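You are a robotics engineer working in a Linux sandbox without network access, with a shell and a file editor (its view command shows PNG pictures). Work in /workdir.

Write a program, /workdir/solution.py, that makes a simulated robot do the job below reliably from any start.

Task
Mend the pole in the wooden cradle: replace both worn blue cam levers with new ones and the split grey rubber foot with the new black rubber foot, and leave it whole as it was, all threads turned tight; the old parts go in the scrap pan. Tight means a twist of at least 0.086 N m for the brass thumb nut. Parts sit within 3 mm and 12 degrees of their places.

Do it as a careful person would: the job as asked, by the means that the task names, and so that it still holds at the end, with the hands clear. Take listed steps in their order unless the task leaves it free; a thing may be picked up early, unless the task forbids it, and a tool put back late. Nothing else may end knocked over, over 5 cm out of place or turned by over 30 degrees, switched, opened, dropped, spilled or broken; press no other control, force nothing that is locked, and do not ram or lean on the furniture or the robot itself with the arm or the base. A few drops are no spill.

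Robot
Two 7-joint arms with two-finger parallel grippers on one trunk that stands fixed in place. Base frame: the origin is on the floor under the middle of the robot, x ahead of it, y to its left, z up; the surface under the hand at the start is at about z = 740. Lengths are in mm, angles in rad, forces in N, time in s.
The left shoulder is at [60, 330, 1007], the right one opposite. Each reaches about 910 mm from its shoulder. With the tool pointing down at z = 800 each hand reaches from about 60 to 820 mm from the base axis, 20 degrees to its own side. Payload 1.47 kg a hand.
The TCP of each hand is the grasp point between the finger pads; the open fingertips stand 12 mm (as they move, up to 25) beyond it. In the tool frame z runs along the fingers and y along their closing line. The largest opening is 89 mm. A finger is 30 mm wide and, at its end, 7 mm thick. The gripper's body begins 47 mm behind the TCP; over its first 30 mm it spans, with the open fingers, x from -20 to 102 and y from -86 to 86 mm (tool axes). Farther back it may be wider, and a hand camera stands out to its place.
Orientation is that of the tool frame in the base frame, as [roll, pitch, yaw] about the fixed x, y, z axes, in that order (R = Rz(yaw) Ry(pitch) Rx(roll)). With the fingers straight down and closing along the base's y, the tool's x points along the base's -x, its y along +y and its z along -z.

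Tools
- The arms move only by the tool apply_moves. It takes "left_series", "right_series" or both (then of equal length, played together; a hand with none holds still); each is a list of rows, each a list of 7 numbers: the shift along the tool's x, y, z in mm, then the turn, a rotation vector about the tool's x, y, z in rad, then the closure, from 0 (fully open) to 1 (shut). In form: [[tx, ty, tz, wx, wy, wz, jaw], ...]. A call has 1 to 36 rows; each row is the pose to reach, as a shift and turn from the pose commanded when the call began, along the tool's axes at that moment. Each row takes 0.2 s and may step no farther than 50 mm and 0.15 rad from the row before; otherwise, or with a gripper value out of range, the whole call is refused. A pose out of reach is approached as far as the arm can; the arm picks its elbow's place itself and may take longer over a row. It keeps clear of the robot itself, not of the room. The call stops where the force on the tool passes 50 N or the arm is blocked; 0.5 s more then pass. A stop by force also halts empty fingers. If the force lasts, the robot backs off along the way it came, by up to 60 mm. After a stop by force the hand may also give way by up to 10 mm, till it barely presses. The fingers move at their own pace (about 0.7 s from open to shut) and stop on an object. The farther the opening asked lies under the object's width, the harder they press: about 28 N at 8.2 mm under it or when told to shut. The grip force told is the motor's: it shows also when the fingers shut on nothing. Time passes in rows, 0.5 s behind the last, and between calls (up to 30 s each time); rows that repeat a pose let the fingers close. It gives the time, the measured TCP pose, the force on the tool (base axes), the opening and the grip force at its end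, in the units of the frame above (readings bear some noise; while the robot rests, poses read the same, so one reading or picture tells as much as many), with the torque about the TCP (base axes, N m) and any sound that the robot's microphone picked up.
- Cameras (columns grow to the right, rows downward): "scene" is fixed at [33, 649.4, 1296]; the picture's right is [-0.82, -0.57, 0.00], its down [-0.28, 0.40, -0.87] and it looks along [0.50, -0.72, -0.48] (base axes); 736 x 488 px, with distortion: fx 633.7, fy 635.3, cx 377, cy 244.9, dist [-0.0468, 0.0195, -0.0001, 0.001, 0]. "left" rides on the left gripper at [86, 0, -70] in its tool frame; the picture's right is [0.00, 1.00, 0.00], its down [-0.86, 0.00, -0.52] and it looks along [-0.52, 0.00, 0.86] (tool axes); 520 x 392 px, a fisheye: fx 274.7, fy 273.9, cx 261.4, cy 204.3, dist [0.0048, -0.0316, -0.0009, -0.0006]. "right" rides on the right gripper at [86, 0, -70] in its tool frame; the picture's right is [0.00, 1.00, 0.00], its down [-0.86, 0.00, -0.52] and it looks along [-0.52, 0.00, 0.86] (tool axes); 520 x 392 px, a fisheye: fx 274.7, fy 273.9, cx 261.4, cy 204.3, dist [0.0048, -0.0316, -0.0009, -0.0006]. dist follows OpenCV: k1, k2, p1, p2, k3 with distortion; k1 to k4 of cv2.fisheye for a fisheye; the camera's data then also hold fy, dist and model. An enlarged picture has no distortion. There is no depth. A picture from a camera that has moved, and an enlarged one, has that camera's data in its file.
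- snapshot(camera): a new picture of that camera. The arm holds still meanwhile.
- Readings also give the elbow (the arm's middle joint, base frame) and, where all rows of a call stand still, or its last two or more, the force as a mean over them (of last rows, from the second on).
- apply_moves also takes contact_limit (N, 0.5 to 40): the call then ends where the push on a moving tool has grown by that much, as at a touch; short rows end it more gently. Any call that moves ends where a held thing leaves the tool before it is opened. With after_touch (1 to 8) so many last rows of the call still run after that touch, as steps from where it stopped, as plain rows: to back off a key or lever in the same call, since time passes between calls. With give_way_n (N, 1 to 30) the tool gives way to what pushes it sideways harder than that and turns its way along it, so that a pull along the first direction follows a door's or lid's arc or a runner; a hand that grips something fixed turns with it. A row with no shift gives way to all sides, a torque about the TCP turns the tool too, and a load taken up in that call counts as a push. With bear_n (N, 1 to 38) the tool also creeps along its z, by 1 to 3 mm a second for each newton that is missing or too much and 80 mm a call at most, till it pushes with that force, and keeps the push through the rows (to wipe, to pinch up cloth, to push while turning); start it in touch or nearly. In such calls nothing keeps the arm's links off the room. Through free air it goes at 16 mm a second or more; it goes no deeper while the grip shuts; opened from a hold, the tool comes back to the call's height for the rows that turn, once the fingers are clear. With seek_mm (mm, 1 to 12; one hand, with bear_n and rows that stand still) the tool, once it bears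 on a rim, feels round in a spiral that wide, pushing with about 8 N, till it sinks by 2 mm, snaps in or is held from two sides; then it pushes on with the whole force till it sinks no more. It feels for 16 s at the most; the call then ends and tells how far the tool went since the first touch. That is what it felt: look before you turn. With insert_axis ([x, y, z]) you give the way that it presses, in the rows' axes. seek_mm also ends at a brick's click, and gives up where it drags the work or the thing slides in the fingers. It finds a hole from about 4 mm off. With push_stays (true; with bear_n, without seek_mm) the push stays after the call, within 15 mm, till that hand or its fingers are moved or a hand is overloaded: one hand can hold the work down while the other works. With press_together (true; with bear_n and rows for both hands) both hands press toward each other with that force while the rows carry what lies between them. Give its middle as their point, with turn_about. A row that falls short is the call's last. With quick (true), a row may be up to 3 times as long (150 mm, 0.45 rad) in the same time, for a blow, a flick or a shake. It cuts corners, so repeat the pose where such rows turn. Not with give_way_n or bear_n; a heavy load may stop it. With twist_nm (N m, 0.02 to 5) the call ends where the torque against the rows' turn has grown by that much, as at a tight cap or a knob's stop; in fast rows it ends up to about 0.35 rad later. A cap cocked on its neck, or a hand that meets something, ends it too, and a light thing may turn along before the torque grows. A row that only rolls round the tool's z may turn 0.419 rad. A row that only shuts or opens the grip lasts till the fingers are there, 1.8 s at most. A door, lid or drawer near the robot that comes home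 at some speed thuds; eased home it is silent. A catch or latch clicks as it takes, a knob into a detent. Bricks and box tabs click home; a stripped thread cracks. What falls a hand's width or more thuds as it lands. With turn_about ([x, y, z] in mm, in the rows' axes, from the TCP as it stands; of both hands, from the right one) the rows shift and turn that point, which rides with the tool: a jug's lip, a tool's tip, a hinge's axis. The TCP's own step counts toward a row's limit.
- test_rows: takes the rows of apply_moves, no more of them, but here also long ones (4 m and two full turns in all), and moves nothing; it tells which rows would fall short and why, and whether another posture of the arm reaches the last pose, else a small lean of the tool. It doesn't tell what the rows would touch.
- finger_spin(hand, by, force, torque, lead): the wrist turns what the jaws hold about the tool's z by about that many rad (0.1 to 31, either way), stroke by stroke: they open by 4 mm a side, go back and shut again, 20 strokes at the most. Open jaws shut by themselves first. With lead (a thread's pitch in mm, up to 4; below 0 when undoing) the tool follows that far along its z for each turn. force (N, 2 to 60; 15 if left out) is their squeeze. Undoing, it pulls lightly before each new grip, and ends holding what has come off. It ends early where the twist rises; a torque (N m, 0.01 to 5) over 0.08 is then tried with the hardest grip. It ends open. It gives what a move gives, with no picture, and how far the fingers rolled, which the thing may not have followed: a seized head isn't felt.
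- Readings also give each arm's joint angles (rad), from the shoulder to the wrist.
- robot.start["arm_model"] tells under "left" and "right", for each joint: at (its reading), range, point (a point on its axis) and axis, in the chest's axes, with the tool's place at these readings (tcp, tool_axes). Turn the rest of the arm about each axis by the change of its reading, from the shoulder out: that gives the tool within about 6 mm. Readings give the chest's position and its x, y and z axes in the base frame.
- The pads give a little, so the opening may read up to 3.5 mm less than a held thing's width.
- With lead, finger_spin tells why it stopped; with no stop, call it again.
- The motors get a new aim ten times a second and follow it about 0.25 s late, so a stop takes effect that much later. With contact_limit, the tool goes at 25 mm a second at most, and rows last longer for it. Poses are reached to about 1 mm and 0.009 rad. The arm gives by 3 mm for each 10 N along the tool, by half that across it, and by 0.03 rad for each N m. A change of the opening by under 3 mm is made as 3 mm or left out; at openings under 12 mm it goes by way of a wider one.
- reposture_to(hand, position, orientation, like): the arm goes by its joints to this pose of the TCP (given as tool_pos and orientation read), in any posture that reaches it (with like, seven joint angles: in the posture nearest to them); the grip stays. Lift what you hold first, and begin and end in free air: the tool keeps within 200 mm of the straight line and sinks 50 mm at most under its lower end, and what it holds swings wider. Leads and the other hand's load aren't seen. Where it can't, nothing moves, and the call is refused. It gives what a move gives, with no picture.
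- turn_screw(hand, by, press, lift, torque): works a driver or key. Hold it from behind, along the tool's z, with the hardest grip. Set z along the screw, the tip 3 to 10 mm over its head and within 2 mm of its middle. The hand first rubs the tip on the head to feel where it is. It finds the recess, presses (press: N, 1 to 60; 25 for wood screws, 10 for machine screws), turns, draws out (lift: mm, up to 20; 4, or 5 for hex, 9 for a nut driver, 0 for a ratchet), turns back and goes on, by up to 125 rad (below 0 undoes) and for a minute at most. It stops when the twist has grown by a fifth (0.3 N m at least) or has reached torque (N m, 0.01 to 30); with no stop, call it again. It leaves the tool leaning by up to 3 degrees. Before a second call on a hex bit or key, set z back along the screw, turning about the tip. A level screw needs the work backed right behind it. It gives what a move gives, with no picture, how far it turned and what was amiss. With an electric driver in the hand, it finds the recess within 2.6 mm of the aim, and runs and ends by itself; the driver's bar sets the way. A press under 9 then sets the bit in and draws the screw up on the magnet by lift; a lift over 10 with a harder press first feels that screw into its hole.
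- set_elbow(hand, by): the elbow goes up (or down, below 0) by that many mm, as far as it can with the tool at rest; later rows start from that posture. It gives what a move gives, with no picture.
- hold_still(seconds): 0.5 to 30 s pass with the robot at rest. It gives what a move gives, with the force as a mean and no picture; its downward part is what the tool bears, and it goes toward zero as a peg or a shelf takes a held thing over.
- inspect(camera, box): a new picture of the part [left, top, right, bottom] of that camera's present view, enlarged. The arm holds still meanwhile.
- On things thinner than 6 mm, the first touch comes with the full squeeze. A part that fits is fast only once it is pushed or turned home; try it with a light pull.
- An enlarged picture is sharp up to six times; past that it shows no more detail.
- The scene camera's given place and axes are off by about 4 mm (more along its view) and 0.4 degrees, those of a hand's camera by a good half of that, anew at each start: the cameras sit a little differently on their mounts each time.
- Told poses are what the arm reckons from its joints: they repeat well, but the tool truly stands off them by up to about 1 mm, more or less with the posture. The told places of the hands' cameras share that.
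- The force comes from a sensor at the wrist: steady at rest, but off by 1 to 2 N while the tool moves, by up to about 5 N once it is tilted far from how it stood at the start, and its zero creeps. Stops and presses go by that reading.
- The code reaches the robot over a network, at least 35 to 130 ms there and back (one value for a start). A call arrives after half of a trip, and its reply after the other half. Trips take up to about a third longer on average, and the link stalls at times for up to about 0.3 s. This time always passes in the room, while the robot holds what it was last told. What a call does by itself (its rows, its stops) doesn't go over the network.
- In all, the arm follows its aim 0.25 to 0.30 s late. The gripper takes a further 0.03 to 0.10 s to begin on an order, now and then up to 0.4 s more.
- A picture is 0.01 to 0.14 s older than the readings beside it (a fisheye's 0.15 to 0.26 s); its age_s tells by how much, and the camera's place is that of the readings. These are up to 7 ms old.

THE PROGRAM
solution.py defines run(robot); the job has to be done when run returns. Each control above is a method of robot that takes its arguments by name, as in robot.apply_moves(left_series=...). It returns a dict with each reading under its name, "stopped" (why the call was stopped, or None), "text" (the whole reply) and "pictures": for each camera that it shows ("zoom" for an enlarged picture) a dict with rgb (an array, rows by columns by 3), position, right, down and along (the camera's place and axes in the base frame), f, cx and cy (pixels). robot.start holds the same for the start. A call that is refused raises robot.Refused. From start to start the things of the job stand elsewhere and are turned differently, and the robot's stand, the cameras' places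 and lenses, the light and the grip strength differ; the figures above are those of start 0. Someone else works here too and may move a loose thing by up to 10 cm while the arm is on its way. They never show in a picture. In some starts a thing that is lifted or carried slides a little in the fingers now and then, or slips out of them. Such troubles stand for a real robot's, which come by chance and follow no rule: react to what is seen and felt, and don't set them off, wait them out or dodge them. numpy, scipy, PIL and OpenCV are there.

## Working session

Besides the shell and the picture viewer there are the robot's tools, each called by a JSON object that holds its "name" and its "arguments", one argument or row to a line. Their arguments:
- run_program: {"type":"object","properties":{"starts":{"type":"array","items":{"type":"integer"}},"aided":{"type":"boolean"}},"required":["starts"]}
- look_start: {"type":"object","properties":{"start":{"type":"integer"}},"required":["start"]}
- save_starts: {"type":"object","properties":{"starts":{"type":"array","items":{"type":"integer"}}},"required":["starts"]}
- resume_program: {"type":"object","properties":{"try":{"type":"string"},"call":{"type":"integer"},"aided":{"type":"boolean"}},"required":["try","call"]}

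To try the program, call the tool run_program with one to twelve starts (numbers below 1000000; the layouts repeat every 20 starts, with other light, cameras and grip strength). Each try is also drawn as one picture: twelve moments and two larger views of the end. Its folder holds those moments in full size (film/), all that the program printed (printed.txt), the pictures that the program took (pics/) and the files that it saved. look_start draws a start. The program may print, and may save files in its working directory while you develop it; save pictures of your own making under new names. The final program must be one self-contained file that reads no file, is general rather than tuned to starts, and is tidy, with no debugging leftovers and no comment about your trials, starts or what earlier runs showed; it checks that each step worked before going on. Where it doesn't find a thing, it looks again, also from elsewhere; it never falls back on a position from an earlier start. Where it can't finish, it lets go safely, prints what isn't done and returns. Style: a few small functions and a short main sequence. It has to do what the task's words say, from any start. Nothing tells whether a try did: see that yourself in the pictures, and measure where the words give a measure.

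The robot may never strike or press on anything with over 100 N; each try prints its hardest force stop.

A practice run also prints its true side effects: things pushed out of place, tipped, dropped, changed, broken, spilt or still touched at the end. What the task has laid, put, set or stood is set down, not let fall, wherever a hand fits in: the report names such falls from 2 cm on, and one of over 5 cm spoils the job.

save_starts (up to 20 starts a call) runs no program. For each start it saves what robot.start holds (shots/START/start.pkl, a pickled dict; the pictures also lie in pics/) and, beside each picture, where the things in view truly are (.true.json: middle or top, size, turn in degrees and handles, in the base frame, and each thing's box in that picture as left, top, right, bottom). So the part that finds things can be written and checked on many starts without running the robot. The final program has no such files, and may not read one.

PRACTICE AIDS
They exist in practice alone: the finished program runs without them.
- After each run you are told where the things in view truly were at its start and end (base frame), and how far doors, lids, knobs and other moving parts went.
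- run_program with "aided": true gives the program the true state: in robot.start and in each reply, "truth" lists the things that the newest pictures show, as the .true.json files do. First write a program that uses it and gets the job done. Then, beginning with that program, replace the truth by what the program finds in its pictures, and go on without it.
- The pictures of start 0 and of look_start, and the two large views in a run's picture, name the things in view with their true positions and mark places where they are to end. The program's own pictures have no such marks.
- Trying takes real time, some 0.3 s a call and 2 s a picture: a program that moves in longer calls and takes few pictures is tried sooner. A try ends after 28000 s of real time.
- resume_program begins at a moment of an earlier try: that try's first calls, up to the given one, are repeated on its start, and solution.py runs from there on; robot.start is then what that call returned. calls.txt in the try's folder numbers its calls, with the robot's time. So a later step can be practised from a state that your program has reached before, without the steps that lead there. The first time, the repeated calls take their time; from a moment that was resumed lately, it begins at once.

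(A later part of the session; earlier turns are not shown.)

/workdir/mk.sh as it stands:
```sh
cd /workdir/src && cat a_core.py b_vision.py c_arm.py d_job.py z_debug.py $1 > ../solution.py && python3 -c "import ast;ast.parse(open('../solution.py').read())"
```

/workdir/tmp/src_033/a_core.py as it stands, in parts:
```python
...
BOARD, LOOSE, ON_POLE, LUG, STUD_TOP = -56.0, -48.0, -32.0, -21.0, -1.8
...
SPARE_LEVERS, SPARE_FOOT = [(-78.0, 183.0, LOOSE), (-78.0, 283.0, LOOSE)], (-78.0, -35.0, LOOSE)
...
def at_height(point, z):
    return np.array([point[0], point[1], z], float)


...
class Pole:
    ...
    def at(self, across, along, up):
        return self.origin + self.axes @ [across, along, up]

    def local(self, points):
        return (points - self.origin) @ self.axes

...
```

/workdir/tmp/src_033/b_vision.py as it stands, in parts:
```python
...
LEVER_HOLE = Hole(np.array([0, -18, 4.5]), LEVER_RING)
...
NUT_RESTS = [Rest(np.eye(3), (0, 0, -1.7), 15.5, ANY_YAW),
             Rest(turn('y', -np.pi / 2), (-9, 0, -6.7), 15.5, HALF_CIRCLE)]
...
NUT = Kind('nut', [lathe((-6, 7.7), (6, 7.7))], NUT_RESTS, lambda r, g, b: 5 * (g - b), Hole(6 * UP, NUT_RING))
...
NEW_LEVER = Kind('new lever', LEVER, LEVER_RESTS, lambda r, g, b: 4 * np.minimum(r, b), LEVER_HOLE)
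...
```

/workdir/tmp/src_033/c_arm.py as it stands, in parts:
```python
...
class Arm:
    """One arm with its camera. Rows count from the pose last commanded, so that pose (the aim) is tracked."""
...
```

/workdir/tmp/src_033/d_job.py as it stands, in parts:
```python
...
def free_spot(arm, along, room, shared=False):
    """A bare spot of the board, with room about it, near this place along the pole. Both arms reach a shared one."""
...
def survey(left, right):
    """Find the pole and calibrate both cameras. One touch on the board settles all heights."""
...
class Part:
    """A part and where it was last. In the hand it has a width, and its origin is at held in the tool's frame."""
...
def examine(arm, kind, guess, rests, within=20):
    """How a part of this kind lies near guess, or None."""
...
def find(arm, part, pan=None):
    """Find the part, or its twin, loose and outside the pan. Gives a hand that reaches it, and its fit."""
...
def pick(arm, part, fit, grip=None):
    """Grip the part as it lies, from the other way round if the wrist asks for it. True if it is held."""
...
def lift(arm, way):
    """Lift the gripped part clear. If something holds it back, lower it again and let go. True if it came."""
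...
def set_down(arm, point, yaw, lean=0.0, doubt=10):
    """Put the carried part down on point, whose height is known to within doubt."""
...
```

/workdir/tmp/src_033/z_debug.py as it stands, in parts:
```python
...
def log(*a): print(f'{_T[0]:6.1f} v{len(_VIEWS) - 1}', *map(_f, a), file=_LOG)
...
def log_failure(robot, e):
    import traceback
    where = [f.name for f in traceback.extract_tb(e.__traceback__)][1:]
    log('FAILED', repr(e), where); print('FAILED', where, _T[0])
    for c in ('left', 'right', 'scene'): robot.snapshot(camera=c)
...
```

```bash
cd /workdir && sed -n 830,1160p solution.py; cat src/z_debug.py; cat src/t_rec.py | head -60
```

```text
            take(arm, part, pan)
            floor = pan + arm.pole.axes @ [aside * (np.hypot(*part.held[:2]) + part.width / 2 < 26), 0, -PAN_DEPTH]
            set_down(arm, floor, arm.pole.heading - np.pi, doubt=28)
        except Slipped:
            continue
        except Lost:
            if apart(part.place, pan) < PAN_RADIUS + 40:    # it fell at the pan and lies nowhere else
                return
            raise
        pan = find_pan(arm)
        if apart(part.place, pan) < PAN_RADIUS - 10:
            return


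# ---------------------------------------------------------------- studs and nuts

def measure(arm, guess, radii):
    """The middle of the ring under the hand, or None."""
    middle = locate_ring(arm.look_round(guess, 20), guess, radii)
    return middle


def seek_ring(arm, guess, radii):
    """The middle of a stud's tip or of a nut that has to be near guess. Looks again from other places."""
    for attempt in tries('a stud or its nut is not to be seen', 3):
        arm.travel(guess + arm.pole.axes @ [-15 * attempt, 0, 0], opening=26)
        middle = measure(arm, guess, radii)
        if middle is not None:
            return middle


def nut_on_stud(arm, index):
    """The top of the nut on a stud, or None. The eye of a lever looks alike, but lies lower."""
    if apart(arm.aim, arm.pole.stud(index)) > 5:
        arm.travel(arm.pole.stud(index), opening=26)
    top = measure(arm, arm.pole.stud(index, THREAD / 2), NUT_RING)
    return top if top is not None and arm.pole.local(top)[2] > -6 else None


def put_over_stud(arm, tip, yaw, sink):
    """Lower the carried part till the stud with this tip is sink mm in its hole, and let go. Else put it aside."""
    part, hole = arm.load, arm.load.kind.hole
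    top, thickness = part.held + tool_axes(0).T @ part.kind.rests[0].tilt @ hole.top, 2 * hole.top[2]
    hover = tip + (thickness + 10) * UP - tool_axes(yaw) @ (top + [10, 0, 0])
    arm.travel(hover, yaw)
    arm.move(hover, step=12, rest=2)
    view = arm.close_up(hover + tool_axes(yaw) @ (top + [5, 0, 8]), 22)
    stud, ring = find_ring(view, tip, STUD_RING, 4), find_ring(view, arm.pos + arm.axes @ top, hole.radii, 7)
    if stud is not None and ring is not None:
        sight = (ring - view.eye) / np.linalg.norm(ring - view.eye)
        ring += sight * (sight @ (arm.pos + arm.axes @ top - ring))
        level = arm.pos + stud + thickness * UP - ring
        arm.move(level + 8 * UP, step=12, rest=1)
        arm.trim()
        arm.move(level + 4 * UP, rest=1)
        arm.creep(-UP, sink + 7, 2.5)
        depth = level[2] - arm.pos[2]
        if depth > 0.8 * sink - 1.1:
            arm.release()
            return
        arm.creep(UP, max(depth, 0) + 4, 4.0)
    put_aside(arm)


def straddle_nut(arm, top):
    """Bring the open fingers down on both sides of a nut."""
    if arm.aim[2] > top[2] + 25:
        arm.travel(top, STROKE[1], 26)
        if arm.lower(top[2] + 17.3):
            raise Trouble('the fingers do not get round a nut')


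def spin_nut(arm, top, rise):
    """Turn the nut whose top is at top, stroke by stroke, till it should have risen (or sunk) by rise."""
    start, end = STROKE if rise > 0 else STROKE[::-1]
    lead = PITCH * (end - start) / (2 * np.pi) * UP
    straddle_nut(arm, top)
    for count in range(int(np.ceil(rise / lead[2]))):
        point = top + 17.3 * UP + count * lead
        arm.move(point, start, opening=26, twist=0.4, rest=1)
        shares = (0, *np.linspace(0, 1, 8), 1, 1)
        poses = [(point + share * lead, start + share * (end - start), 0, 0) for share in shares]
        arm.follow(poses + [(point + lead, end, 0, 26)])


def tighten(arm, top):
    """Turn the nut down to its seat, and on till in two strokes the twist, read at rest, has been well over TIGHT."""
    straddle_nut(arm, top)
    firm_strokes = 0
    for _ in tries('a nut does not turn tight', 12):
        arm.move(top + 17.3 * UP, STROKE[1], opening=26, twist=0.4, rest=1)
        zero = np.mean([arm.twist(0.0) for _ in range(5)])
        arm.grip()
        if arm.move(yaw=STROKE[0] + 0.3, twist=0.1, twist_nm=TIGHT):
            twists = [arm.twist(-0.04) - zero for _ in range(14)]
            firm_strokes += sorted(twists)[-2] > 1.25 * TIGHT
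        arm.release()
        if firm_strokes == 2:
            return


def take_off_nut(arm, nut, index):
    """Run the nut up its thread till it rises no more, lift it off and put it on the board."""
    spot = free_spot(arm, 35 + 65 * index, 32)
    top = last = seat = seek_ring(arm, arm.pole.stud(index), NUT_RING)
    for _ in tries('a nut does not come off its stud', 10):
        if top[2] - seat[2] < THREAD - 1.5 or top[2] - last[2] > 0.3:
            spin_nut(arm, top, max(seat[2] + THREAD - top[2], 0.6))
        else:
            with suppress(Slipped):
                lift_nut(arm, nut, top, spot)
        last, top = top, nut_on_stud(arm, index)
        if top is None:
            return


def lift_nut(arm, nut, top, spot):
    """Lift a loose nut and put it on spot. One that is caught on its thread is run in and out again instead."""
    straddle_nut(arm, top)
    arm.move(top + 17.3 * UP, STROKE[0], twist=0.4, rest=1)
    arm.grip()
    arm.carry(nut, top - 6 * UP)
    arm.creep(UP, 7, 4.0)
    if arm.force[2] > -0.9:
        set_down(arm, spot, STROKE[0])
    else:
        arm.creep(-UP, 7, 0.0)
        arm.release()
        spin_nut(arm, top, -0.9)
        spin_nut(arm, top - 0.9 * UP, 1.9)


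def screw_on(arm, nut, index):
    """Put the nut on its stud, run it down onto the lever and turn it tight."""
    tip, top, tight = seek_ring(arm, arm.pole.stud(index, STUD_TOP), STUD_RING), None, False
    for _ in tries('a nut does not go down on its lever', 10):
        height = None if top is None else top[2] - tip[2] + STUD_TOP
        if top is None:
            with suppress(Slipped):
                take(arm, nut)
                put_over_stud(arm, tip, STROKE[1], 12 + STUD_TOP - THREAD)
        elif height > THREAD / 2 and not tight:
            spin_nut(arm, top, 1 - min(height, THREAD))
        elif not tight:
            tighten(arm, top)
            tight = True
        elif height < THREAD / 2:
            return
        top = nut_on_stud(arm, index)


# ---------------------------------------------------------------- levers

def grip_pole(arm, point, yaw):
    """Shut the fingers on the pole at a point of its axis. True if it is as thick there as the tube or a foot."""
    arm.travel(point, yaw, 45)
    if arm.lower(point[2] + 18, force=4.0):
        raise Trouble(f'the {arm.side} hand does not get round the pole')
    return arm.grip() > 14.5


@contextmanager
def holding(arm, place):
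    """Hold the pole meanwhile, so that it stays in its cradle."""
    if not grip_pole(arm, arm.pole.at(*place), arm.pole.heading):
        raise Trouble(f'the {arm.side} hand gets no hold of the pole')
    try:
        yield
    finally:
        arm.release()
        arm.park()


def lever_on_stud(arm, kind, index):
    """The fit of the lever that hangs on a stud, or None."""
    fit = examine(arm, kind, arm.pole.stud(index, LUG), [DROOPING], within=24)
    return fit if on_pole(arm, fit) and apart(fit.at(LEVER_HOLE.top), arm.pole.stud(index)) < 7 else None


def take_off_lever(left, right, lever, index):
    """The left hand lifts a lever off its stud while the right holds the pole, and lays it where both reach."""
    for attempt in tries('a lever does not come off its stud'):
        fit = lever_on_stud(left, lever.kind, index)
        if fit is None and attempt:
            return
        if fit is None:
            continue
        spot = free_spot(left, -100, 36, shared=True)
        with suppress(Slipped):
            with holding(right, FOOT_GRIP):
                lifted = pick(left, lever, fit) and lift(left, 22)
            if lifted:
                set_down(left, spot, left.pole.heading)


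def fit_lever(left, right, lever, index):
    """Put a new lever on a stud, its paddle along the pole."""
    tip, yaw = seek_ring(left, left.pole.stud(index, STUD_TOP), STUD_RING), left.pole.heading + LEVER_SHUT
    for _ in tries('a new lever does not go onto its stud'):
        with suppress(Slipped):
            take(left, lever)
            put_over_stud(left, tip, yaw, STUD_TOP - LUG)
        fit = lever_on_stud(left, NEW_LEVER, index)
        if fit and abs(wrap(fit.yaw - yaw)) < 0.2:
            return
        if fit:
            take_off_lever(left, right, lever, index)


# ---------------------------------------------------------------- foot

def strain(right, left, direction, way):
    """Move the right hand along the pole by way, the left bearing what would shift the board. True at a snap."""
    start, snapped = right.pos, False
    for _ in range(60):
        force = right.nudge(direction, 3.0)
        snapped, borne = 'snap' in str(right.reply.get('heard')), left.force @ direction
        if not snapped and (force - borne > 9 or borne > force + 3):
            left.nudge(-direction, np.clip(0.6 * (force - borne - 3), -10, 5) if force > 3 else -0.6 * borne)
            snapped = 'snap' in str(left.reply.get('heard'))
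        if snapped or (right.pos - start) @ direction > way or force > 43:
            break
    for _ in range(12):
        loaded = max((left, right), key=lambda arm: np.linalg.norm(arm.force))
        if np.linalg.norm(loaded.force) > 3:
            loaded.move(loaded.aim + 0.45 * loaded.force * min(1, 10 / np.linalg.norm(loaded.force)), rest=1)
    return snapped


def foot_on_tip(arm, kind):
    """The fit of the foot that is on the pole's tip, looked for from two places, or None."""
    for shift in (0, -12):
        fit = examine(arm, kind, arm.pole.at(*np.add(FOOT_SEAT, (0, shift, 0))), FOOT_RESTS[:1], within=24)
        if on_pole(arm, fit):
            return fit
    return None


def pull_off_foot(left, right, foot):
    """Pull the foot off the tip. It ends in the right hand, unless it has slipped out."""
    along, seat = right.pole.axes[:, 1], foot.place
    for _ in tries(f'the {foot.kind.name} does not come off', 4):
        with suppress(Slipped), holding(left, TUBE_GRIP):
            if not grip_pole(right, seat - 5 * along, right.pole.heading - np.pi):
                right.release()
                return
            right.carry(foot, seat)
            strain(right, left, -along, 36)
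            if (seat - right.pos) @ along > 38:
                return
            right.release()


def push_on_foot(left, right, seat):
    """Push the carried foot onto the tip. True if it snapped home. One that misses the tip is put aside."""
    along, yaw = right.pole.axes[:, 1], right.pole.heading - np.pi
    home = seat - tool_axes(yaw) @ right.load.held
    with holding(left, TUBE_GRIP):
        right.travel(home - 38 * along, yaw)
        right.lower(home[2])
        if not right.move(home - 10 * along, step=2, contact_limit=5):
            snapped = strain(right, left, along, 25)
            right.release()
            right.rise()
            return snapped
        right.move(right.aim - 30 * along, step=3)
    put_aside(right)
    return False


def change_foot(left, right):
    pan, seat = find_pan(right), foot_on_tip(right, OLD_FOOT)
    if seat is None:
        raise Trouble('the old foot is not to be seen on the tip')
    old, new = Part(OLD_FOOT, seat.origin), Part(NEW_FOOT, right.pole.at(*SPARE_FOOT))
    pull_off_foot(left, right, old)
    scrap(right, old, pan, 26)
    for attempt in tries('the new foot does not snap home on the tip'):
        hanging = attempt and foot_on_tip(right, NEW_FOOT)
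        if hanging:
            new.place = hanging.origin
            pull_off_foot(left, right, new)
        with suppress(Slipped):
            take(right, new)
            if push_on_foot(left, right, seat.origin) and foot_on_tip(right, NEW_FOOT):
                return


def change_levers(left, right):
    pole = left.pole
    nuts = [Part(NUT, pole.stud(index)) for index in (0, 1)]
    for index in (0, 1):
        take_off_nut(left, nuts[index], index)
    for index in (0, 1):
        old = Part(OLD_LEVER, pole.stud(index))
        take_off_lever(left, right, old, index)
        scrap(right, old, find_pan(right), -30 + 24 * index)
    for index in (0, 1):
        fit_lever(left, right, Part(NEW_LEVER, pole.at(*SPARE_LEVERS[index])), index)
    for index in (0, 1):
        screw_on(left, nuts[index], index)


# ---------------------------------------------------------------- the job

def withdraw(arm):
    """Put down what the hand carries, let go and clear the work."""
    with suppress(Trouble, arm.robot.Refused):
        if arm.load and arm.aim[2] > arm.safe - 5:
            put_aside(arm)
    with suppress(Trouble, arm.robot.Refused):
        if arm.opening == 0:
            arm.release()
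        arm.park()


def run(robot):
    left, right = Arm(robot, 'left'), Arm(robot, 'right')
    left.other, right.other = right, left
    to_do = [('finding the pole', survey), ('changing the levers', change_levers), ('changing the foot', change_foot)]
    try:
        while to_do:
            to_do[0][1](left, right)
            to_do.pop(0)
    except (Trouble, robot.Refused) as trouble:
        print(f'Not done: {", ".join(name for name, _ in to_do)} ({trouble}).')
    for arm in (right, left):
        withdraw(arm)


import pickle, atexit
_LOG, _VIEWS, _T = open('log.txt', 'w', buffering=1), [], [0, 0]
def _f(x):
    if isinstance(x, (float, np.floating)): return f'{x:.2f}'
    if isinstance(x, np.ndarray): return '[' + ' '.join(f'{v:.1f}' for v in x.ravel()) + ']'
    return str(x)
def log(*a): print(f'{_T[0]:6.1f} v{len(_VIEWS) - 1}', *map(_f, a), file=_LOG)
def log_move(arm, poses, limits):
    r = arm.reply; _T[0] = r['t']
    print(f"{r['t']:6.1f}   ~{arm.side[0]}", _f(arm.pos), 'e', _f(arm.pos - poses[-1][0]), 'y', _f(float(poses[-1][1])), 'F', _f(arm.read('ft_force')), 'op', r[arm.side + '_opening'], len(poses), (r['stopped'] or '')[:260], r.get('heard', ''), 'J', ' '.join(f'{v:.1f}' for v in arm.read('joint angles')), file=_LOG)
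    if r.get('heard') or (r['stopped'] and not limits) or 'out of reach' in r['text']: log('EVENT', arm.side, arm.pos, r.get('heard'), r['stopped'], 'out of reach' in r['text'])
def log_view(arm, view):
    _VIEWS.append(dict(side=arm.side, tool=view.tool, pos=arm.pos, mount=arm.mount, pic={k: v for k, v in view.picture.items() if k != 'rgb'}, jpg=cv2.imencode('.png', np.asarray(view.picture['rgb'], np.uint8)[:, :, ::-1])[1]))
    return view
def log_image(name, plan, a, b):
    im = np.clip(np.exp(plan.level) - 12, 0, 255).astype(np.uint8)[:, :, ::-1].copy(); im[a, 0] = 200; im[b, 2] = 255
    cv2.imwrite(f'{name}_{int(_T[0])}.png', im)
_snap = Arm.snapshot
Arm.snapshot = lambda self: log_view(self, _snap(self))
_close = Arm.close_up
Arm.close_up = lambda self, *a: log_view(self, _close(self, *a))
def log_failure(robot, e):
    import traceback
    where = [f.name for f in traceback.extract_tb(e.__traceback__)][1:]
    log('FAILED', repr(e), where); print('FAILED', where, _T[0])
    for c in ('left', 'right', 'scene'): robot.snapshot(camera=c)
_run = run
def run(robot):
    try: _run(robot)
    finally: pickle.dump(_VIEWS, open('views.pkl', 'wb'))


# practice only: drop parts on purpose and get them back
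def _drop(arm, rng):
    pole = arm.pole
    while True:
        p = pole.at(rng.uniform(-95, 10), rng.uniform(-110, 200), 55)
        if arm.reaches(p, 20): break
    part = arm.load
    arm.travel(p, rng.uniform(0.5, 3.0) * arm.sign)
    arm.move(arm.aim + [*rng.normal(0, 10, 2), 0], opening=float(part.width) + 10)
    part.place, arm.load = arm.pos, None
    log('DROP', part.kind.name, pole.local(arm.pos))

def _practise(left, right):
    rng = np.random.default_rng(int(np.asarray(left.lens['rgb'], float).sum()) + _SEED)
    survey(left, right)
    pole = left.pole
    nut = Part(NUT, pole.stud(0))
    take_off_nut(left, nut, 0)
    # put the nut back on the stud and take it off again
    if _BACK:
        tip = measure_stud(left, 0) if False else pole.stud(0, STUD_TOP)
        take(left, nut); put_over_stud(left, tip, STROKE[1], 12 + STUD_TOP - THREAD)
        top = nut_on_stud(left, 0)
        if top is not None:
            lift_nut(left, nut, top, free_spot(left, 35, 32) if False else nut.place)
            log('TRIAL back', nut_on_stud(left, 0))
    jobs = [(left, nut), (left, Part(NEW_LEVER, pole.at(*SPARE_LEVERS[0]))), (right, Part(NEW_FOOT, pole.at(*SPARE_FOOT)))]
    for arm, part in jobs:
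        for k in range(_N[part.kind.name] + 1):
            t0 = _T[0]
            try:
                for _ in tries('slips'):
                    with suppress(Slipped):
                        take(arm, part); break
                log('TRIAL ok', part.kind.name, k, _T[0] - t0)
                with suppress(Slipped):
                    if k < _N[part.kind.name]: _drop(arm, rng)
                    else: put_aside(arm)
            except Trouble as e:
                log('TRIAL FAILED', part.kind.name, k, e)
                if arm.load: arm.release()
                arm.rise()
                break

def run(robot):
    left, right = Arm(robot, 'left'), Arm(robot, 'right')
    left.other, right.other = right, left
    try: _practise(left, right)
    except (Trouble, robot.Refused) as e: log_failure(robot, e)
    finally: pickle.dump(_VIEWS, open('views.pkl', 'wb'))
_SEED, _BACK, _N = 1, False, {'nut': 5, 'new lever': 5, 'new foot': 2}
```

```bash
cd /workdir && cat dev.py; echo ------; cat vt.py | head -40; echo ------; cat src/t_collect.py; echo -----; grep -n "log(" src/b_vision.py src/d_job.py | head -50; ls runs | tr '\n' ' '; ls runs/029_start110; df -h /workdir | tail -1; nproc
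```

```text
import json, cv2, numpy as np, glob
from lib0 import project
def load(f):
    f=f.replace('.png','').replace('.json','')
    p={k:(np.array(v) if isinstance(v,list) else v) for k,v in json.load(open(f+'.json')).items()}
    p['rgb']=cv2.imread(f+'.png')[:,:,::-1].copy()
    return p
def ortho(pic,c,half,res,z,ex=(0,1,0),ey=(1,0,0)):
    n=int(2*half/res); a=(np.arange(n)-(n-1)/2)*res
    X,Y=np.meshgrid(a,a)
    P=np.array([c[0],c[1],z])+X.reshape(-1,1)*np.array(ex)+Y.reshape(-1,1)*np.array(ey)
    uv=project(pic,P).astype(np.float32).reshape(n,n,2)
    return cv2.remap(pic['rgb'],uv[...,0],uv[...,1],cv2.INTER_LINEAR)
def grid(im,half,res,step=5):
    im=im.copy(); n=im.shape[0]
    for k in range(-int(half//step),int(half//step)+1):
        q=int(round((n-1)/2+k*step/res))
        ov=im.copy(); cv2.line(ov,(q,0),(q,n),(255,0,0),1); cv2.line(ov,(0,q),(n,q),(255,0,0),1); im=cv2.addWeighted(ov,0.35,im,0.65,0)
        cv2.putText(im,str(k*step),(q+1,10),0,0.35,(255,255,0),1); cv2.putText(im,str(k*step),(1,q-1),0,0.35,(255,255,0),1)
    return im
------
import sys, pickle
def log(*a): print(*[np.round(x,2) if isinstance(x,(float,np.ndarray,np.floating)) else x for x in a])
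exec(open("src/a_core.py").read()); exec(open('src/b_vision.py').read())
from ld import *
np.set_printoptions(precision=2, suppress=True, linewidth=150)
BOARDS={0:(458,40),1:(608,240),2:(558,140),3:(508,40),4:(508,140),5:(508,190),6:(408,140),7:(458,190),8:(558,190),9:(408,90),10:(508,140),11:(408,190),12:(558,90),13:(458,140),14:(558,40),15:(508,40),16:(458,40),17:(508,190),18:(458,90),19:(458,240)}
def studs(s): b=np.array([*BOARDS[s%20],811.]); return [b+[28,-95,0],b+[28,-20,0]]
def views(run):
    out=[]
    for d in pickle.load(open(f'runs/{run}/views.pkl','rb')):
        pic=dict(d['pic']); pic['rgb']=cv2.imdecode(d['jpg'],1)[:,:,::-1]
        v=View(pic,d['tool'],d['mount']); v.pos=d['pos']; v.mount=d['mount']; v.side=d['side']; out.append(v)
    return out
def sheet(name, ims, cols, w=480):
    ims=[cv2.resize(i,(w,int(w*i.shape[0]/i.shape[1])),interpolation=cv2.INTER_AREA if i.shape[1]>w else cv2.INTER_CUBIC) for i in ims]
    h=max(i.shape[0] for i in ims); rows=-(-len(ims)//cols)
    S=np.zeros((rows*h,cols*w,3),np.uint8)
    for k,i in enumerate(ims): S[k//cols*h:k//cols*h+i.shape[0],k%cols*w:(k%cols+1)*w]=i
    cv2.imwrite(name,S)
------

def run(robot):
    import pickle
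    L, R = Arm(robot, 'left'), Arm(robot, 'right')
    T = robot.start['truth']
    def get(n): return [np.array(t['centre']) for t in T if n in t['name']]
    nuts = sorted(get('nut'), key=lambda p: p[1])
    if len(nuts) < 2: print('no nuts', [t['name'] for t in T]); return
    mid = at_height(np.mean(nuts, 0), 811)
    log = []
    def keep(tag, a, v): log.append((tag, a.side, a.pos, a.axes, {k: (x if k != 'rgb' else np.asarray(x)) for k, x in v.picture.items()}))
    for a in (L, R):
        p = np.array([330, 300 * a.sign, 1000.])
        a.reply = robot.reposture_to(hand=a.side, position=p.tolist(), orientation=Rotation.from_matrix(tool_axes(a.sign * np.pi / 2)).as_euler('xyz').tolist(), like=POSTURE[a.side])
        a.take_aim_from_readings()
        print(a.side, a.reply['t'], a.pos, a.yaw, a.read('joint angles'), a.read('elbow'))
    for a in (L, R):
        c = a.within_reach(mid)
        a.move(c + [-30, 0, 130], yaw=a.sign * 0.4, rest=2)
        keep('first', a, a.close_up(mid, 80))
        for y in (0.4, 1.6, 2.8, 4.0):
            a.move(c + [0, 0, 40], yaw=a.sign * y, turn=0.14, rest=2)
            keep('cal', a, a.close_up(mid, 52))
            print(a.side, y, a.read('joint angles')[6], np.round(a.pos - a.aim, 1), np.round(Rotation.from_matrix(a.axes @ a.aim_axes.T).as_rotvec() * 1000))
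        if a is L:
            a.move(nuts[0] + [0, 0, 45], yaw=np.pi / 2, opening=0, rest=2)
            a.move(nuts[0] + [0, 0, 25], step=1.5, contact_limit=2)
            print('touch', a.pos, a.read('ft_force'))
            a.move(a.aim + [0, 0, 60], opening=24)
            w = nuts[0] + [-78, 230, 0]
            a.move(at_height(w, 930), yaw=np.pi / 2, rest=2); keep('whites', a, a.snapshot())
            w = nuts[0] + [-78, 165, 0]
            a.move(at_height(w + [8, 70, 0], 840), rest=2); keep('white', a, a.close_up(at_height(w + [4, 18, 0], 770), 45))
        else:
            f = nuts[0] + [-78, -35, 0]
            a.move(at_height(f + [0, -20, 0], 930), yaw=-np.pi / 2, opening=45, rest=2); keep('foots', a, a.snapshot())
            a.move(at_height(f + [0, -50, 0], 840), rest=2); keep('foot', a, a.close_up(at_height(f, 767), 45))
            f = nuts[0] + [-60, -285, 0]
            a.move(at_height(f + [0, -20, 0], 980), rest=2); keep('pan', a, a.snapshot())
        a.move(at_height(a.aim, 950))
        a.move(np.array([330, 300 * a.sign, 1000.]), yaw=a.sign * np.pi / 2)
    pickle.dump(log, open('log.pkl', 'wb'))
-----
src/b_vision.py:24:        self.level = np.log(cv2.GaussianBlur(rgb, (0, 0), 1.0) + 12)
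src/b_vision.py:77:    log('ring', radii[0], 'score', score, 'share', share, 'off', middle - guess)
src/d_job.py:26:    log('nuts', _, a, b, levers)
src/d_job.py:58:    log('mount', fit.x[:3], fit.x[3:6] * 1000, tops(fit.x).ravel(), 'rms', fit.fun[:-8].std(), np.abs(fit.fun[:-8]).max())
src/d_job.py:95:    log('spot', arm.pole.local(plan.points.reshape(-1, 3)[cost.argmin()]), clearance.ravel()[cost.argmin()])
src/d_job.py:108:    log('board', left.pos[2] - FINGERTIP, spot[2])
src/d_job.py:130:    log('examine', kind.name, np.array([fit.score for fit in fits]) * 10, arm.pole.local(guess))
src/d_job.py:134:        log('hole', None if ring is None else ring - top)
src/d_job.py:139:            log('upside down', rest is UPSIDE_DOWN)
src/d_job.py:142:    log('seen', kind.name, fit.score, 'rest', [f is fit for f in fits].index(True), arm.pole.local(fit.origin), 'yaw', wrap(fit.yaw - arm.pole.heading))
src/d_job.py:170:                log('wide', kind.name, fit.score, pole.local(fit.origin))
src/d_job.py:198:        log('picked', part.kind.name, arm.pos - point, arm.read('opening'), width)
src/d_job.py:201:    log('EVENT missed', part.kind.name, arm.pos - point, arm.read('opening'), width)
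src/d_job.py:210:        log('EVENT stays')
src/d_job.py:233:    log('set down', arm.pos - target)
src/d_job.py:261:        log('choice', choice, np.array([hindrance(hand.pole, grip, misses) for grip in grips]), proper, upright, ready)
src/d_job.py:279:        log('pan', score, pan)
src/d_job.py:308:    log('measured', radii[0], None if middle is None else arm.pole.local(middle))
src/d_job.py:341:        log('in hand', top, arm.axes.T @ (ring - arm.pos) - top, arm.axes.T @ (stud - tip))
src/d_job.py:348:        log('over stud', 'miss', arm.axes.T @ (arm.pos - level), 'depth', depth, arm.force)
src/d_job.py:353:    log('EVENT not over stud')
src/d_job.py:389:            log('tighten True', STROKE[1] - arm.yaw, arm.read('grasp_force'), np.array(twists) * 10)
src/d_job.py:417:    log('nut lifted', arm.force)
src/d_job.py:515:        log('strain', right.force, left.force, (right.pos - start) @ direction, snapped)
src/d_job.py:522:    log('eased', right.force, left.force)
src/d_job.py:559:            log('foot', right.pos - home, snapped)
src/d_job.py:563:        log('EVENT foot misses', right.pos - home)
002_start0 003_start0 004_start0 005_start0 006_start0 007_start0 008_start0 009_start0 010_start0 011_start0 012_start1 012_start19 012_start7 013_start1 013_start19 013_start2 013_start6 013_start7 013_start8 014_start0 015_start0 015_start1 015_start2 015_start3 016_start21 016_start22 016_start23 016_start24 016_start25 016_start26 016_start27 016_start28 016_start29 016_start30 016_start31 016_start32 017_start41 017_start42 017_start43 017_start45 017_start46 017_start48 017_start53 017_start54 017_start55 017_start56 017_start57 017_start58 018_start60 018_start61 018_start64 018_start67 018_start69 018_start70 018_start71 018_start72 018_start79 018_start82 018_start88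 018_start97 019_start61 019_start70 020_start46 020_start61 020_start67 020_start88 021_start46 021_start61 021_start72 021_start93 022_start61 023_start48 023_start63 023_start74 023_start95 024_start46 024_start53 024_start61 024_start67 024_start79 024_start88 025_start53 025_start57 025_start62 025_start79 025_start85 025_start90 026_start46 026_start53 026_start79 026_start88 027_start46 027_start53 027_start61 027_start62 027_start79 027_start85 027_start88 027_start90 028_start100 028_start101 028_start102 028_start103 028_start104 028_start105 028_start106 028_start107 028_start108 028_start109 029_start107 029_start110 029_start111 029_start112 029_start113 029_start114 030_start107 031_start107 032_start101 032_start103 032_start107 033_start115 033_start116 033_start117 033_start118 033_start119 033_start120 033_start121 033_start122 033_start123 033_start124 calls.txt
film
film.png
free_255.png
free_26.png
free_428.png
free_572.png
free_68.png
log.txt
pics
printed.txt
solution.py
views.pkl
/dev/vda        252G  7.5G   74G  10% /
2
```

```bash
cd /workdir && cat > src/t_peg.py <<'E'


# practice only: look at the empty lever stands and at a loose nut
def _practise(left, right):
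    rng = np.random.default_rng(3)
    survey(left, right)
    pole = left.pole
    pegs = []
    for index in (0, 1):
        lever = Part(NEW_LEVER, pole.at(*SPARE_LEVERS[index]))
        with suppress(Slipped):
            hand, fit = find(left, lever)
            pegs.append(at_height(fit.at(LEVER_HOLE.top), pole.origin[2] + LOOSE))
            log('PEG at', pole.local(fit.at(LEVER_HOLE.top)))
            spot = free_spot(left, 60 - 80 * index, 36)
            if pick(left, lever, fit) and lift(left, 14):
                set_down(left, spot, pole.heading)
    for peg in pegs:
        for k in range(4):
            guess = peg + [*rng.normal(0, 4, 2), 0]
            fit = examine(left, NUT, guess, NUT.rests)
            log('CASE peg', guess, None if fit is None else (round(fit.score, 2), pole.local(fit.origin).round(1)))
            print('peg', None if fit is None else (round(fit.score, 2), fit.rest is NUT_RESTS[0], pole.local(fit.origin).round(1)))

def run(robot):
    left, right = Arm(robot, 'left'), Arm(robot, 'right')
    left.other, right.other = right, left
    try: _practise(left, right)
    except (Trouble, robot.Refused) as e: log_failure(robot, e)
    finally: pickle.dump(_VIEWS, open('views.pkl', 'wb'))
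E
sh mk.sh t_peg.py; grep -h -A3 "examine nut" runs/029_*/log.txt | grep -E "examine nut|seen nut|hole" | head -30; grep -h "seen nut" runs/*/log.txt | wc -l
```

```text
 955.8 v95 examine nut [8.1 5.6] [-70.0 35.0 -48.0]
1187.0 v111 examine nut [8.2 6.1] [-70.0 100.0 -48.0]
 891.2 v88 examine nut [6.8 5.1] [-70.0 35.0 -48.0]
1121.0 v104 examine nut [7.1 5.3] [-70.0 100.0 -48.0]
 850.9 v85 examine nut [7.4 5.4] [-70.0 35.0 -48.0]
 872.0 v88 examine nut [0.0 0.0] [-69.9 35.6 -48.0]
 872.0 v88 seen nut 0.00 rest 0 [-69.9 35.6 -48.0] yaw 1.57
 883.3 v92 examine nut [6.3 4.4] [-14.9 -37.7 -48.0]
 901.1 v95 examine nut [6.2 4.4] [-16.4 -36.9 -48.0]
 940.9 v99 examine nut [6.8 4.9] [-45.9 13.1 -48.0]
1163.9 v115 examine nut [7.0 5.4] [-70.0 100.0 -48.0]
 839.1 v85 examine nut [7.0 5.3] [-70.0 35.0 -48.0]
1056.9 v101 examine nut [7.2 5.3] [-70.0 100.0 -48.0]
 852.5 v85 examine nut [7.0 5.2] [-70.0 35.0 -48.0]
1076.6 v101 examine nut [7.1 5.3] [-70.0 100.0 -48.0]
 862.1 v85 examine nut [7.0 5.2] [-70.0 35.0 -48.0]
1088.1 v101 examine nut [7.2 5.4] [-70.0 100.0 -48.0]
204
```

{"name": "run_program", "arguments": {
  "starts": [123,100,102,104,105,106,109,111]
}}

```text
start 123: the program ran to its end; ended at 215 s after 129 calls; force stops 0; side effects: none; picture: runs/034_start123/film.png
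truly, at the start (base frame, mm): white cam lever middle [460.0, 228.0, 770.0], turned -90.0 degrees; white cam lever middle [460.0, 128.0, 770.0], turned -90.0 degrees; brass thumb nut middle [536.0, 20.0, 805.0], turned -90.0 degrees; brass thumb nut middle [536.0, -55.0, 805.0], turned -90.0 degrees; black rubber foot middle [458.0, -90.0, 767.0], turned -90.0 degrees; worn blue cam lever middle [538.0, 38.0, 799.0], turned -90.0 degrees; worn blue cam lever middle [538.0, -37.0, 799.0], turned -90.0 degrees; split grey rubber foot middle [558.0, -184.0, 787.0], turned 180.0 degrees; scrap pan middle [469.0, -354.0, 773.0], turned 8.0 degrees; teal hire pole middle [550.0, 135.0, 793.0], turned -90.0 degrees; pole service board middle [508.0, 40.0, 769.0], turned -90.0 degrees
truly, at the end (base frame, mm): white cam lever middle [488.0, -145.0, 764.0], turned -83.0 degrees; white cam lever middle [466.0, 5.0, 764.0], turned -83.0 degrees; brass thumb nut middle [536.0, 20.0, 805.0], turned -90.0 degrees; brass thumb nut middle [536.0, -55.0, 805.0], turned -90.0 degrees; black rubber foot middle [458.0, -90.0, 767.0], turned -90.0 degrees; worn blue cam lever middle [538.0, 38.0, 799.0], turned -90.0 degrees; worn blue cam lever middle [538.0, -37.0, 799.0], turned -90.0 degrees; split grey rubber foot middle [558.0, -184.0, 787.0], turned 180.0 degrees; scrap pan middle [469.0, -354.0, 773.0], turned 8.0 degrees; teal hire pole middle [550.0, 135.0, 793.0], turned -90.0 degrees; pole service board middle [508.0, 40.0, 769.0], turned -90.0 degrees; green hiking shorts middle [579.0, -642.0, 773.0], its own corners (two of the hem, then the upper outer ends) [[532.0, -632.0, 741.0], [537.0, -749.0, 741.0], [646.0, -764.0, 745.0], [672.0, -615.0, 743.0]], the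 middle of its top edge [601.0, -719.0, 741.0], 19% lying open; pole leaflet middle [878.0, 101.0, 873.0], turned -72.0 degrees
peg None
peg (np.float64(0.64), True, array([-78.5, 164.9, -56.7]))
peg (np.float64(0.64), True, array([-78.2, 164.2, -56.9]))
peg None
peg None
peg (np.float64(0.63), True, array([-76.9, 266.2, -52.3]))
peg None
peg None

start 100: the program ran to its end; ended at 225 s after 131 calls; force stops 0; side effects: none; picture: runs/034_start100/film.png
truly, at the start (base frame, mm): white cam lever middle [410.0, 228.0, 770.0], turned -90.0 degrees; white cam lever middle [410.0, 128.0, 770.0], turned -90.0 degrees; brass thumb nut middle [486.0, 20.0, 805.0], turned -90.0 degrees; brass thumb nut middle [486.0, -55.0, 805.0], turned -90.0 degrees; black rubber foot middle [408.0, -90.0, 767.0], turned -90.0 degrees; worn blue cam lever middle [488.0, 38.0, 799.0], turned -90.0 degrees; worn blue cam lever middle [488.0, -37.0, 799.0], turned -90.0 degrees; split grey rubber foot middle [508.0, -184.0, 787.0], turned 180.0 degrees; scrap pan middle [507.0, -390.0, 773.0], turned 86.0 degrees; teal hire pole middle [500.0, 135.0, 793.0], turned -90.0 degrees; pole service board middle [458.0, 40.0, 769.0], turned -90.0 degrees
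truly, at the end (base frame, mm): white cam lever middle [454.0, -134.0, 764.0], turned -83.0 degrees; white cam lever middle [418.0, 5.0, 764.0], turned -83.0 degrees; brass thumb nut middle [486.0, 20.0, 805.0], turned -90.0 degrees; brass thumb nut middle [486.0, -55.0, 805.0], turned -90.0 degrees; black rubber foot middle [408.0, -90.0, 767.0], turned -90.0 degrees; worn blue cam lever middle [488.0, 38.0, 799.0], turned -90.0 degrees; worn blue cam lever middle [488.0, -37.0, 799.0], turned -90.0 degrees; split grey rubber foot middle [508.0, -184.0, 787.0], turned 180.0 degrees; scrap pan middle [507.0, -390.0, 773.0], turned 86.0 degrees; teal hire pole middle [500.0, 135.0, 793.0], turned -90.0 degrees; pole service board middle [458.0, 40.0, 769.0], turned -90.0 degrees; green hiking shorts middle [529.0, -642.0, 773.0], its own corners (two of the hem, then the upper outer ends) [[482.0, -632.0, 741.0], [487.0, -749.0, 741.0], [596.0, -764.0, 745.0], [622.0, -615.0, 743.0]], the middle of its top edge [551.0, -719.0, 741.0], 19% lying open; pole leaflet middle [794.0, 89.0, 873.0], turned -93.0 degrees
peg None
peg None
peg None
peg None
peg None
peg None
peg None
peg (np.float64(0.63), True, array([-76.9, 266.3, -52.5]))

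start 102: the program ran to its end; ended at 211 s after 125 calls; force stops 0; side effects: none; picture: runs/034_start102/film.png
truly, at the start (base frame, mm): white cam lever middle [510.0, 328.0, 770.0], turned -90.0 degrees; white cam lever middle [510.0, 228.0, 770.0], turned -90.0 degrees; brass thumb nut middle [586.0, 120.0, 805.0], turned -90.0 degrees; brass thumb nut middle [586.0, 45.0, 805.0], turned -90.0 degrees; black rubber foot middle [508.0, 10.0, 767.0], turned -90.0 degrees; worn blue cam lever middle [588.0, 138.0, 799.0], turned -90.0 degrees; worn blue cam lever middle [588.0, 63.0, 799.0], turned -90.0 degrees; split grey rubber foot middle [608.0, -84.0, 787.0], turned 180.0 degrees; scrap pan middle [557.0, -313.0, 771.0], turned -25.0 degrees; teal hire pole middle [601.0, 235.0, 793.0], turned -90.0 degrees; pole service board middle [558.0, 140.0, 769.0], turned -90.0 degrees
truly, at the end (base frame, mm): white cam lever middle [546.0, 224.0, 759.0], turned -102.0 degrees; white cam lever middle [517.0, 105.0, 764.0], turned -84.0 degrees; brass thumb nut middle [586.0, 120.0, 805.0], turned -90.0 degrees; brass thumb nut middle [586.0, 45.0, 805.0], turned -90.0 degrees; black rubber foot middle [508.0, 10.0, 767.0], turned -90.0 degrees; worn blue cam lever middle [588.0, 138.0, 799.0], turned -90.0 degrees; worn blue cam lever middle [588.0, 63.0, 799.0], turned -90.0 degrees; split grey rubber foot middle [608.0, -84.0, 787.0], turned 180.0 degrees; scrap pan middle [557.0, -313.0, 771.0], turned -25.0 degrees; teal hire pole middle [601.0, 235.0, 793.0], turned -90.0 degrees; pole service board middle [558.0, 140.0, 769.0], turned -90.0 degrees; pole leaflet middle [858.0, 120.0, 873.0], turned -87.0 degrees; green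 hiking shorts middle [629.0, -543.0, 773.0], its own corners (two of the hem, then the upper outer ends) [[581.0, -533.0, 741.0], [587.0, -650.0, 741.0], [696.0, -664.0, 745.0], [722.0, -515.0, 743.0]], the middle of its top edge [650.0, -619.0, 741.0], 19% lying open
peg None
peg None
peg None
peg None
peg None
peg None
peg None
peg None

start 104: the program ran to its end; ended at 219 s after 129 calls; force stops 0; side effects: none; picture: runs/034_start104/film.png
truly, at the start (base frame, mm): white cam lever middle [460.0, 328.0, 770.0], turned -90.0 degrees; white cam lever middle [460.0, 228.0, 770.0], turned -90.0 degrees; brass thumb nut middle [536.0, 120.0, 805.0], turned -90.0 degrees; brass thumb nut middle [536.0, 45.0, 805.0], turned -90.0 degrees; black rubber foot middle [458.0, 10.0, 767.0], turned -90.0 degrees; worn blue cam lever middle [538.0, 138.0, 799.0], turned -90.0 degrees; worn blue cam lever middle [538.0, 63.0, 799.0], turned -90.0 degrees; split grey rubber foot middle [558.0, -84.0, 787.0], turned 180.0 degrees; scrap pan middle [415.0, -254.0, 773.0], turned -4.0 degrees; teal hire pole middle [550.0, 235.0, 793.0], turned -90.0 degrees; pole service board middle [508.0, 140.0, 769.0], turned -90.0 degrees; pole leaflet middle [772.0, 94.0, 873.0], turned -89.0 degrees
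truly, at the end (base frame, mm): white cam lever middle [480.0, -53.0, 764.0], turned -84.0 degrees; white cam lever middle [465.0, 105.0, 764.0], turned -83.0 degrees; brass thumb nut middle [536.0, 120.0, 805.0], turned -90.0 degrees; brass thumb nut middle [536.0, 45.0, 805.0], turned -90.0 degrees; black rubber foot middle [458.0, 10.0, 767.0], turned -90.0 degrees; worn blue cam lever middle [538.0, 138.0, 799.0], turned -90.0 degrees; worn blue cam lever middle [538.0, 63.0, 799.0], turned -90.0 degrees; split grey rubber foot middle [558.0, -84.0, 787.0], turned 180.0 degrees; scrap pan middle [415.0, -254.0, 773.0], turned -4.0 degrees; teal hire pole middle [550.0, 235.0, 793.0], turned -90.0 degrees; pole service board middle [508.0, 140.0, 769.0], turned -90.0 degrees; green hiking shorts middle [579.0, -542.0, 773.0], its own corners (two of the hem, then the upper outer ends) [[531.0, -532.0, 741.0], [537.0, -649.0, 741.0], [646.0, -664.0, 745.0], [672.0, -515.0, 743.0]], the middle of its top edge [601.0, -619.0, 741.0], 19% lying open; pole leaflet middle [772.0, 94.0, 873.0], turned -89.0 degrees
peg (np.float64(0.58), True, array([-78.7, 164.1, -56.5]))
peg None
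peg (np.float64(0.62), True, array([-78.8, 164.2, -56.8]))
peg None
peg None
peg None
peg (np.float64(0.61), True, array([-77.7, 265.8, -51.7]))
peg None

start 105: the program ran to its end; ended at 219 s after 129 calls; force stops 0; side effects: none; picture: runs/034_start105/film.png
truly, at the start (base frame, mm): white cam lever middle [460.0, 378.0, 770.0], turned -90.0 degrees; white cam lever middle [460.0, 278.0, 770.0], turned -90.0 degrees; brass thumb nut middle [536.0, 170.0, 805.0], turned -90.0 degrees; brass thumb nut middle [536.0, 95.0, 805.0], turned -90.0 degrees; black rubber foot middle [458.0, 60.0, 767.0], turned -90.0 degrees; worn blue cam lever middle [538.0, 188.0, 799.0], turned -90.0 degrees; worn blue cam lever middle [538.0, 113.0, 799.0], turned -90.0 degrees; split grey rubber foot middle [558.0, -34.0, 787.0], turned 180.0 degrees; scrap pan middle [501.0, -152.0, 773.0], turned 84.0 degrees; teal hire pole middle [551.0, 285.0, 793.0], turned -90.0 degrees; pole service board middle [508.0, 190.0, 769.0], turned -90.0 degrees; pole leaflet middle [829.0, 179.0, 873.0], turned -71.0 degrees
truly, at the end (base frame, mm): white cam lever middle [440.0, -2.0, 764.0], turned -84.0 degrees; white cam lever middle [466.0, 155.0, 764.0], turned -84.0 degrees; brass thumb nut middle [536.0, 170.0, 805.0], turned -90.0 degrees; brass thumb nut middle [536.0, 95.0, 805.0], turned -90.0 degrees; black rubber foot middle [458.0, 60.0, 767.0], turned -90.0 degrees; worn blue cam lever middle [538.0, 188.0, 799.0], turned -90.0 degrees; worn blue cam lever middle [538.0, 113.0, 799.0], turned -90.0 degrees; split grey rubber foot middle [558.0, -34.0, 787.0], turned 180.0 degrees; scrap pan middle [501.0, -152.0, 773.0], turned 84.0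 degrees; teal hire pole middle [551.0, 285.0, 793.0], turned -90.0 degrees; pole service board middle [508.0, 190.0, 769.0], turned -90.0 degrees; green hiking shorts middle [579.0, -493.0, 773.0], its own corners (two of the hem, then the upper outer ends) [[531.0, -483.0, 741.0], [537.0, -600.0, 741.0], [646.0, -614.0, 745.0], [672.0, -465.0, 743.0]], the middle of its top edge [600.0, -569.0, 741.0], 19% lying open; pole leaflet middle [829.0, 179.0, 873.0], turned -71.0 degrees
peg None
peg (np.float64(0.62), True, array([-79.1, 164.7, -55.4]))
peg (np.float64(0.63), True, array([-79.2, 164.5, -55.3]))
peg None
peg None
peg None
peg None
peg None

start 106: the program ran to its end; ended at 228 s after 129 calls; force stops 0; side effects: none; picture: runs/034_start106/film.png
truly, at the start (base frame, mm): white cam lever middle [360.0, 328.0, 770.0], turned -90.0 degrees; white cam lever middle [360.0, 228.0, 770.0], turned -90.0 degrees; brass thumb nut middle [436.0, 120.0, 805.0], turned -90.0 degrees; brass thumb nut middle [436.0, 45.0, 805.0], turned -90.0 degrees; black rubber foot middle [358.0, 10.0, 767.0], turned -90.0 degrees; worn blue cam lever middle [438.0, 138.0, 799.0], turned -90.0 degrees; worn blue cam lever middle [438.0, 63.0, 799.0], turned -90.0 degrees; split grey rubber foot middle [458.0, -84.0, 787.0], turned 180.0 degrees; scrap pan middle [289.0, -175.0, 770.0], turned -75.0 degrees; teal hire pole middle [451.0, 235.0, 793.0], turned -90.0 degrees; pole service board middle [408.0, 140.0, 769.0], turned -90.0 degrees
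truly, at the end (base frame, mm): white cam lever middle [391.0, -44.0, 764.0], turned -84.0 degrees; white cam lever middle [367.0, 105.0, 764.0], turned -83.0 degrees; brass thumb nut middle [436.0, 120.0, 805.0], turned -90.0 degrees; brass thumb nut middle [436.0, 45.0, 805.0], turned -90.0 degrees; black rubber foot middle [358.0, 10.0, 767.0], turned -90.0 degrees; worn blue cam lever middle [438.0, 138.0, 799.0], turned -90.0 degrees; worn blue cam lever middle [438.0, 63.0, 799.0], turned -90.0 degrees; split grey rubber foot middle [458.0, -84.0, 787.0], turned 180.0 degrees; scrap pan middle [288.0, -175.0, 770.0], turned -75.0 degrees; teal hire pole middle [451.0, 235.0, 793.0], turned -90.0 degrees; pole service board middle [408.0, 140.0, 769.0], turned -90.0 degrees; green hiking shorts middle [479.0, -543.0, 773.0], its own corners (two of the hem, then the upper outer ends) [[431.0, -533.0, 741.0], [437.0, -650.0, 741.0], [546.0, -664.0, 745.0], [572.0, -515.0, 743.0]], the middle of its top edge [500.0, -619.0, 741.0], 19% lying open; pole leaflet middle [735.0, 200.0, 873.0], turned -101.0 degrees
peg None
peg None
peg None
peg None
peg None
peg None
peg None
peg (np.float64(0.64), True, array([-77.3, 266.2, -51.6]))

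start 109: the program ran to its end; ended at 219 s after 129 calls; force stops 0; side effects: none; picture: runs/034_start109/film.png
truly, at the start (base frame, mm): white cam lever middle [360.0, 278.0, 770.0], turned -90.0 degrees; white cam lever middle [360.0, 178.0, 770.0], turned -90.0 degrees; brass thumb nut middle [436.0, 70.0, 805.0], turned -90.0 degrees; brass thumb nut middle [436.0, -5.0, 805.0], turned -90.0 degrees; black rubber foot middle [358.0, -40.0, 767.0], turned -90.0 degrees; worn blue cam lever middle [438.0, 88.0, 799.0], turned -90.0 degrees; worn blue cam lever middle [438.0, 13.0, 799.0], turned -90.0 degrees; split grey rubber foot middle [458.0, -134.0, 787.0], turned 180.0 degrees; scrap pan middle [298.0, -232.0, 772.0], turned -121.0 degrees; teal hire pole middle [450.0, 185.0, 793.0], turned -90.0 degrees; pole service board middle [408.0, 90.0, 769.0], turned -90.0 degrees; pole leaflet middle [765.0, 154.0, 873.0], turned -99.0 degrees
truly, at the end (base frame, mm): white cam lever middle [396.0, -91.0, 764.0], turned -83.0 degrees; white cam lever middle [368.0, 55.0, 764.0], turned -83.0 degrees; brass thumb nut middle [436.0, 70.0, 805.0], turned -90.0 degrees; brass thumb nut middle [436.0, -5.0, 805.0], turned -90.0 degrees; black rubber foot middle [358.0, -40.0, 767.0], turned -90.0 degrees; worn blue cam lever middle [438.0, 88.0, 799.0], turned -90.0 degrees; worn blue cam lever middle [438.0, 13.0, 799.0], turned -90.0 degrees; split grey rubber foot middle [458.0, -134.0, 787.0], turned 180.0 degrees; scrap pan middle [298.0, -232.0, 772.0], turned -121.0 degrees; teal hire pole middle [450.0, 185.0, 793.0], turned -90.0 degrees; pole service board middle [408.0, 90.0, 769.0], turned -90.0 degrees; green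 hiking shorts middle [479.0, -592.0, 773.0], its own corners (two of the hem, then the upper outer ends) [[432.0, -582.0, 741.0], [437.0, -699.0, 741.0], [546.0, -714.0, 745.0], [572.0, -565.0, 743.0]], the middle of its top edge [501.0, -669.0, 741.0], 19% lying open; pole leaflet middle [765.0, 154.0, 873.0], turned -99.0 degrees
peg (np.float64(0.59), True, array([-78.1, 165. , -55.1]))
peg None
peg None
peg None
peg None
peg None
peg (np.float64(0.63), True, array([-76.7, 265.9, -52.2]))
peg (np.float64(0.64), True, array([-77.1, 266. , -51.7]))

start 111: the program ran to its end; ended at 218 s after 129 calls; force stops 0; side effects: none; picture: runs/034_start111/film.png
truly, at the start (base frame, mm): white cam lever middle [360.0, 378.0, 770.0], turned -90.0 degrees; white cam lever middle [360.0, 278.0, 770.0], turned -90.0 degrees; brass thumb nut middle [436.0, 170.0, 805.0], turned -90.0 degrees; brass thumb nut middle [436.0, 95.0, 805.0], turned -90.0 degrees; black rubber foot middle [358.0, 60.0, 767.0], turned -90.0 degrees; worn blue cam lever middle [438.0, 188.0, 799.0], turned -90.0 degrees; worn blue cam lever middle [438.0, 113.0, 799.0], turned -90.0 degrees; split grey rubber foot middle [458.0, -34.0, 787.0], turned 180.0 degrees; scrap pan middle [344.0, -228.0, 773.0], turned -170.0 degrees; teal hire pole middle [450.0, 285.0, 793.0], turned -90.0 degrees; pole service board middle [408.0, 190.0, 769.0], turned -90.0 degrees; pole leaflet middle [680.0, 170.0, 873.0], turned -76.0 degrees
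truly, at the end (base frame, mm): white cam lever middle [385.0, -1.0, 764.0], turned -83.0 degrees; white cam lever middle [366.0, 155.0, 764.0], turned -83.0 degrees; brass thumb nut middle [436.0, 170.0, 805.0], turned -90.0 degrees; brass thumb nut middle [436.0, 95.0, 805.0], turned -90.0 degrees; black rubber foot middle [358.0, 60.0, 767.0], turned -90.0 degrees; worn blue cam lever middle [438.0, 188.0, 799.0], turned -90.0 degrees; worn blue cam lever middle [438.0, 113.0, 799.0], turned -90.0 degrees; split grey rubber foot middle [458.0, -34.0, 787.0], turned 180.0 degrees; scrap pan middle [344.0, -228.0, 773.0], turned -170.0 degrees; teal hire pole middle [450.0, 285.0, 793.0], turned -90.0 degrees; pole service board middle [408.0, 190.0, 769.0], turned -90.0 degrees; green hiking shorts middle [479.0, -492.0, 773.0], its own corners (two of the hem, then the upper outer ends) [[431.0, -482.0, 741.0], [437.0, -599.0, 741.0], [546.0, -614.0, 745.0], [572.0, -465.0, 743.0]], the middle of its top edge [501.0, -569.0, 741.0], 19% lying open; pole leaflet middle [680.0, 170.0, 873.0], turned -76.0 degrees
peg None
peg None
peg None
peg None
peg None
peg (np.float64(0.62), True, array([-76.8, 265.9, -52.2]))
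peg None
peg (np.float64(0.63), True, array([-78.3, 265.1, -55.7]))
```

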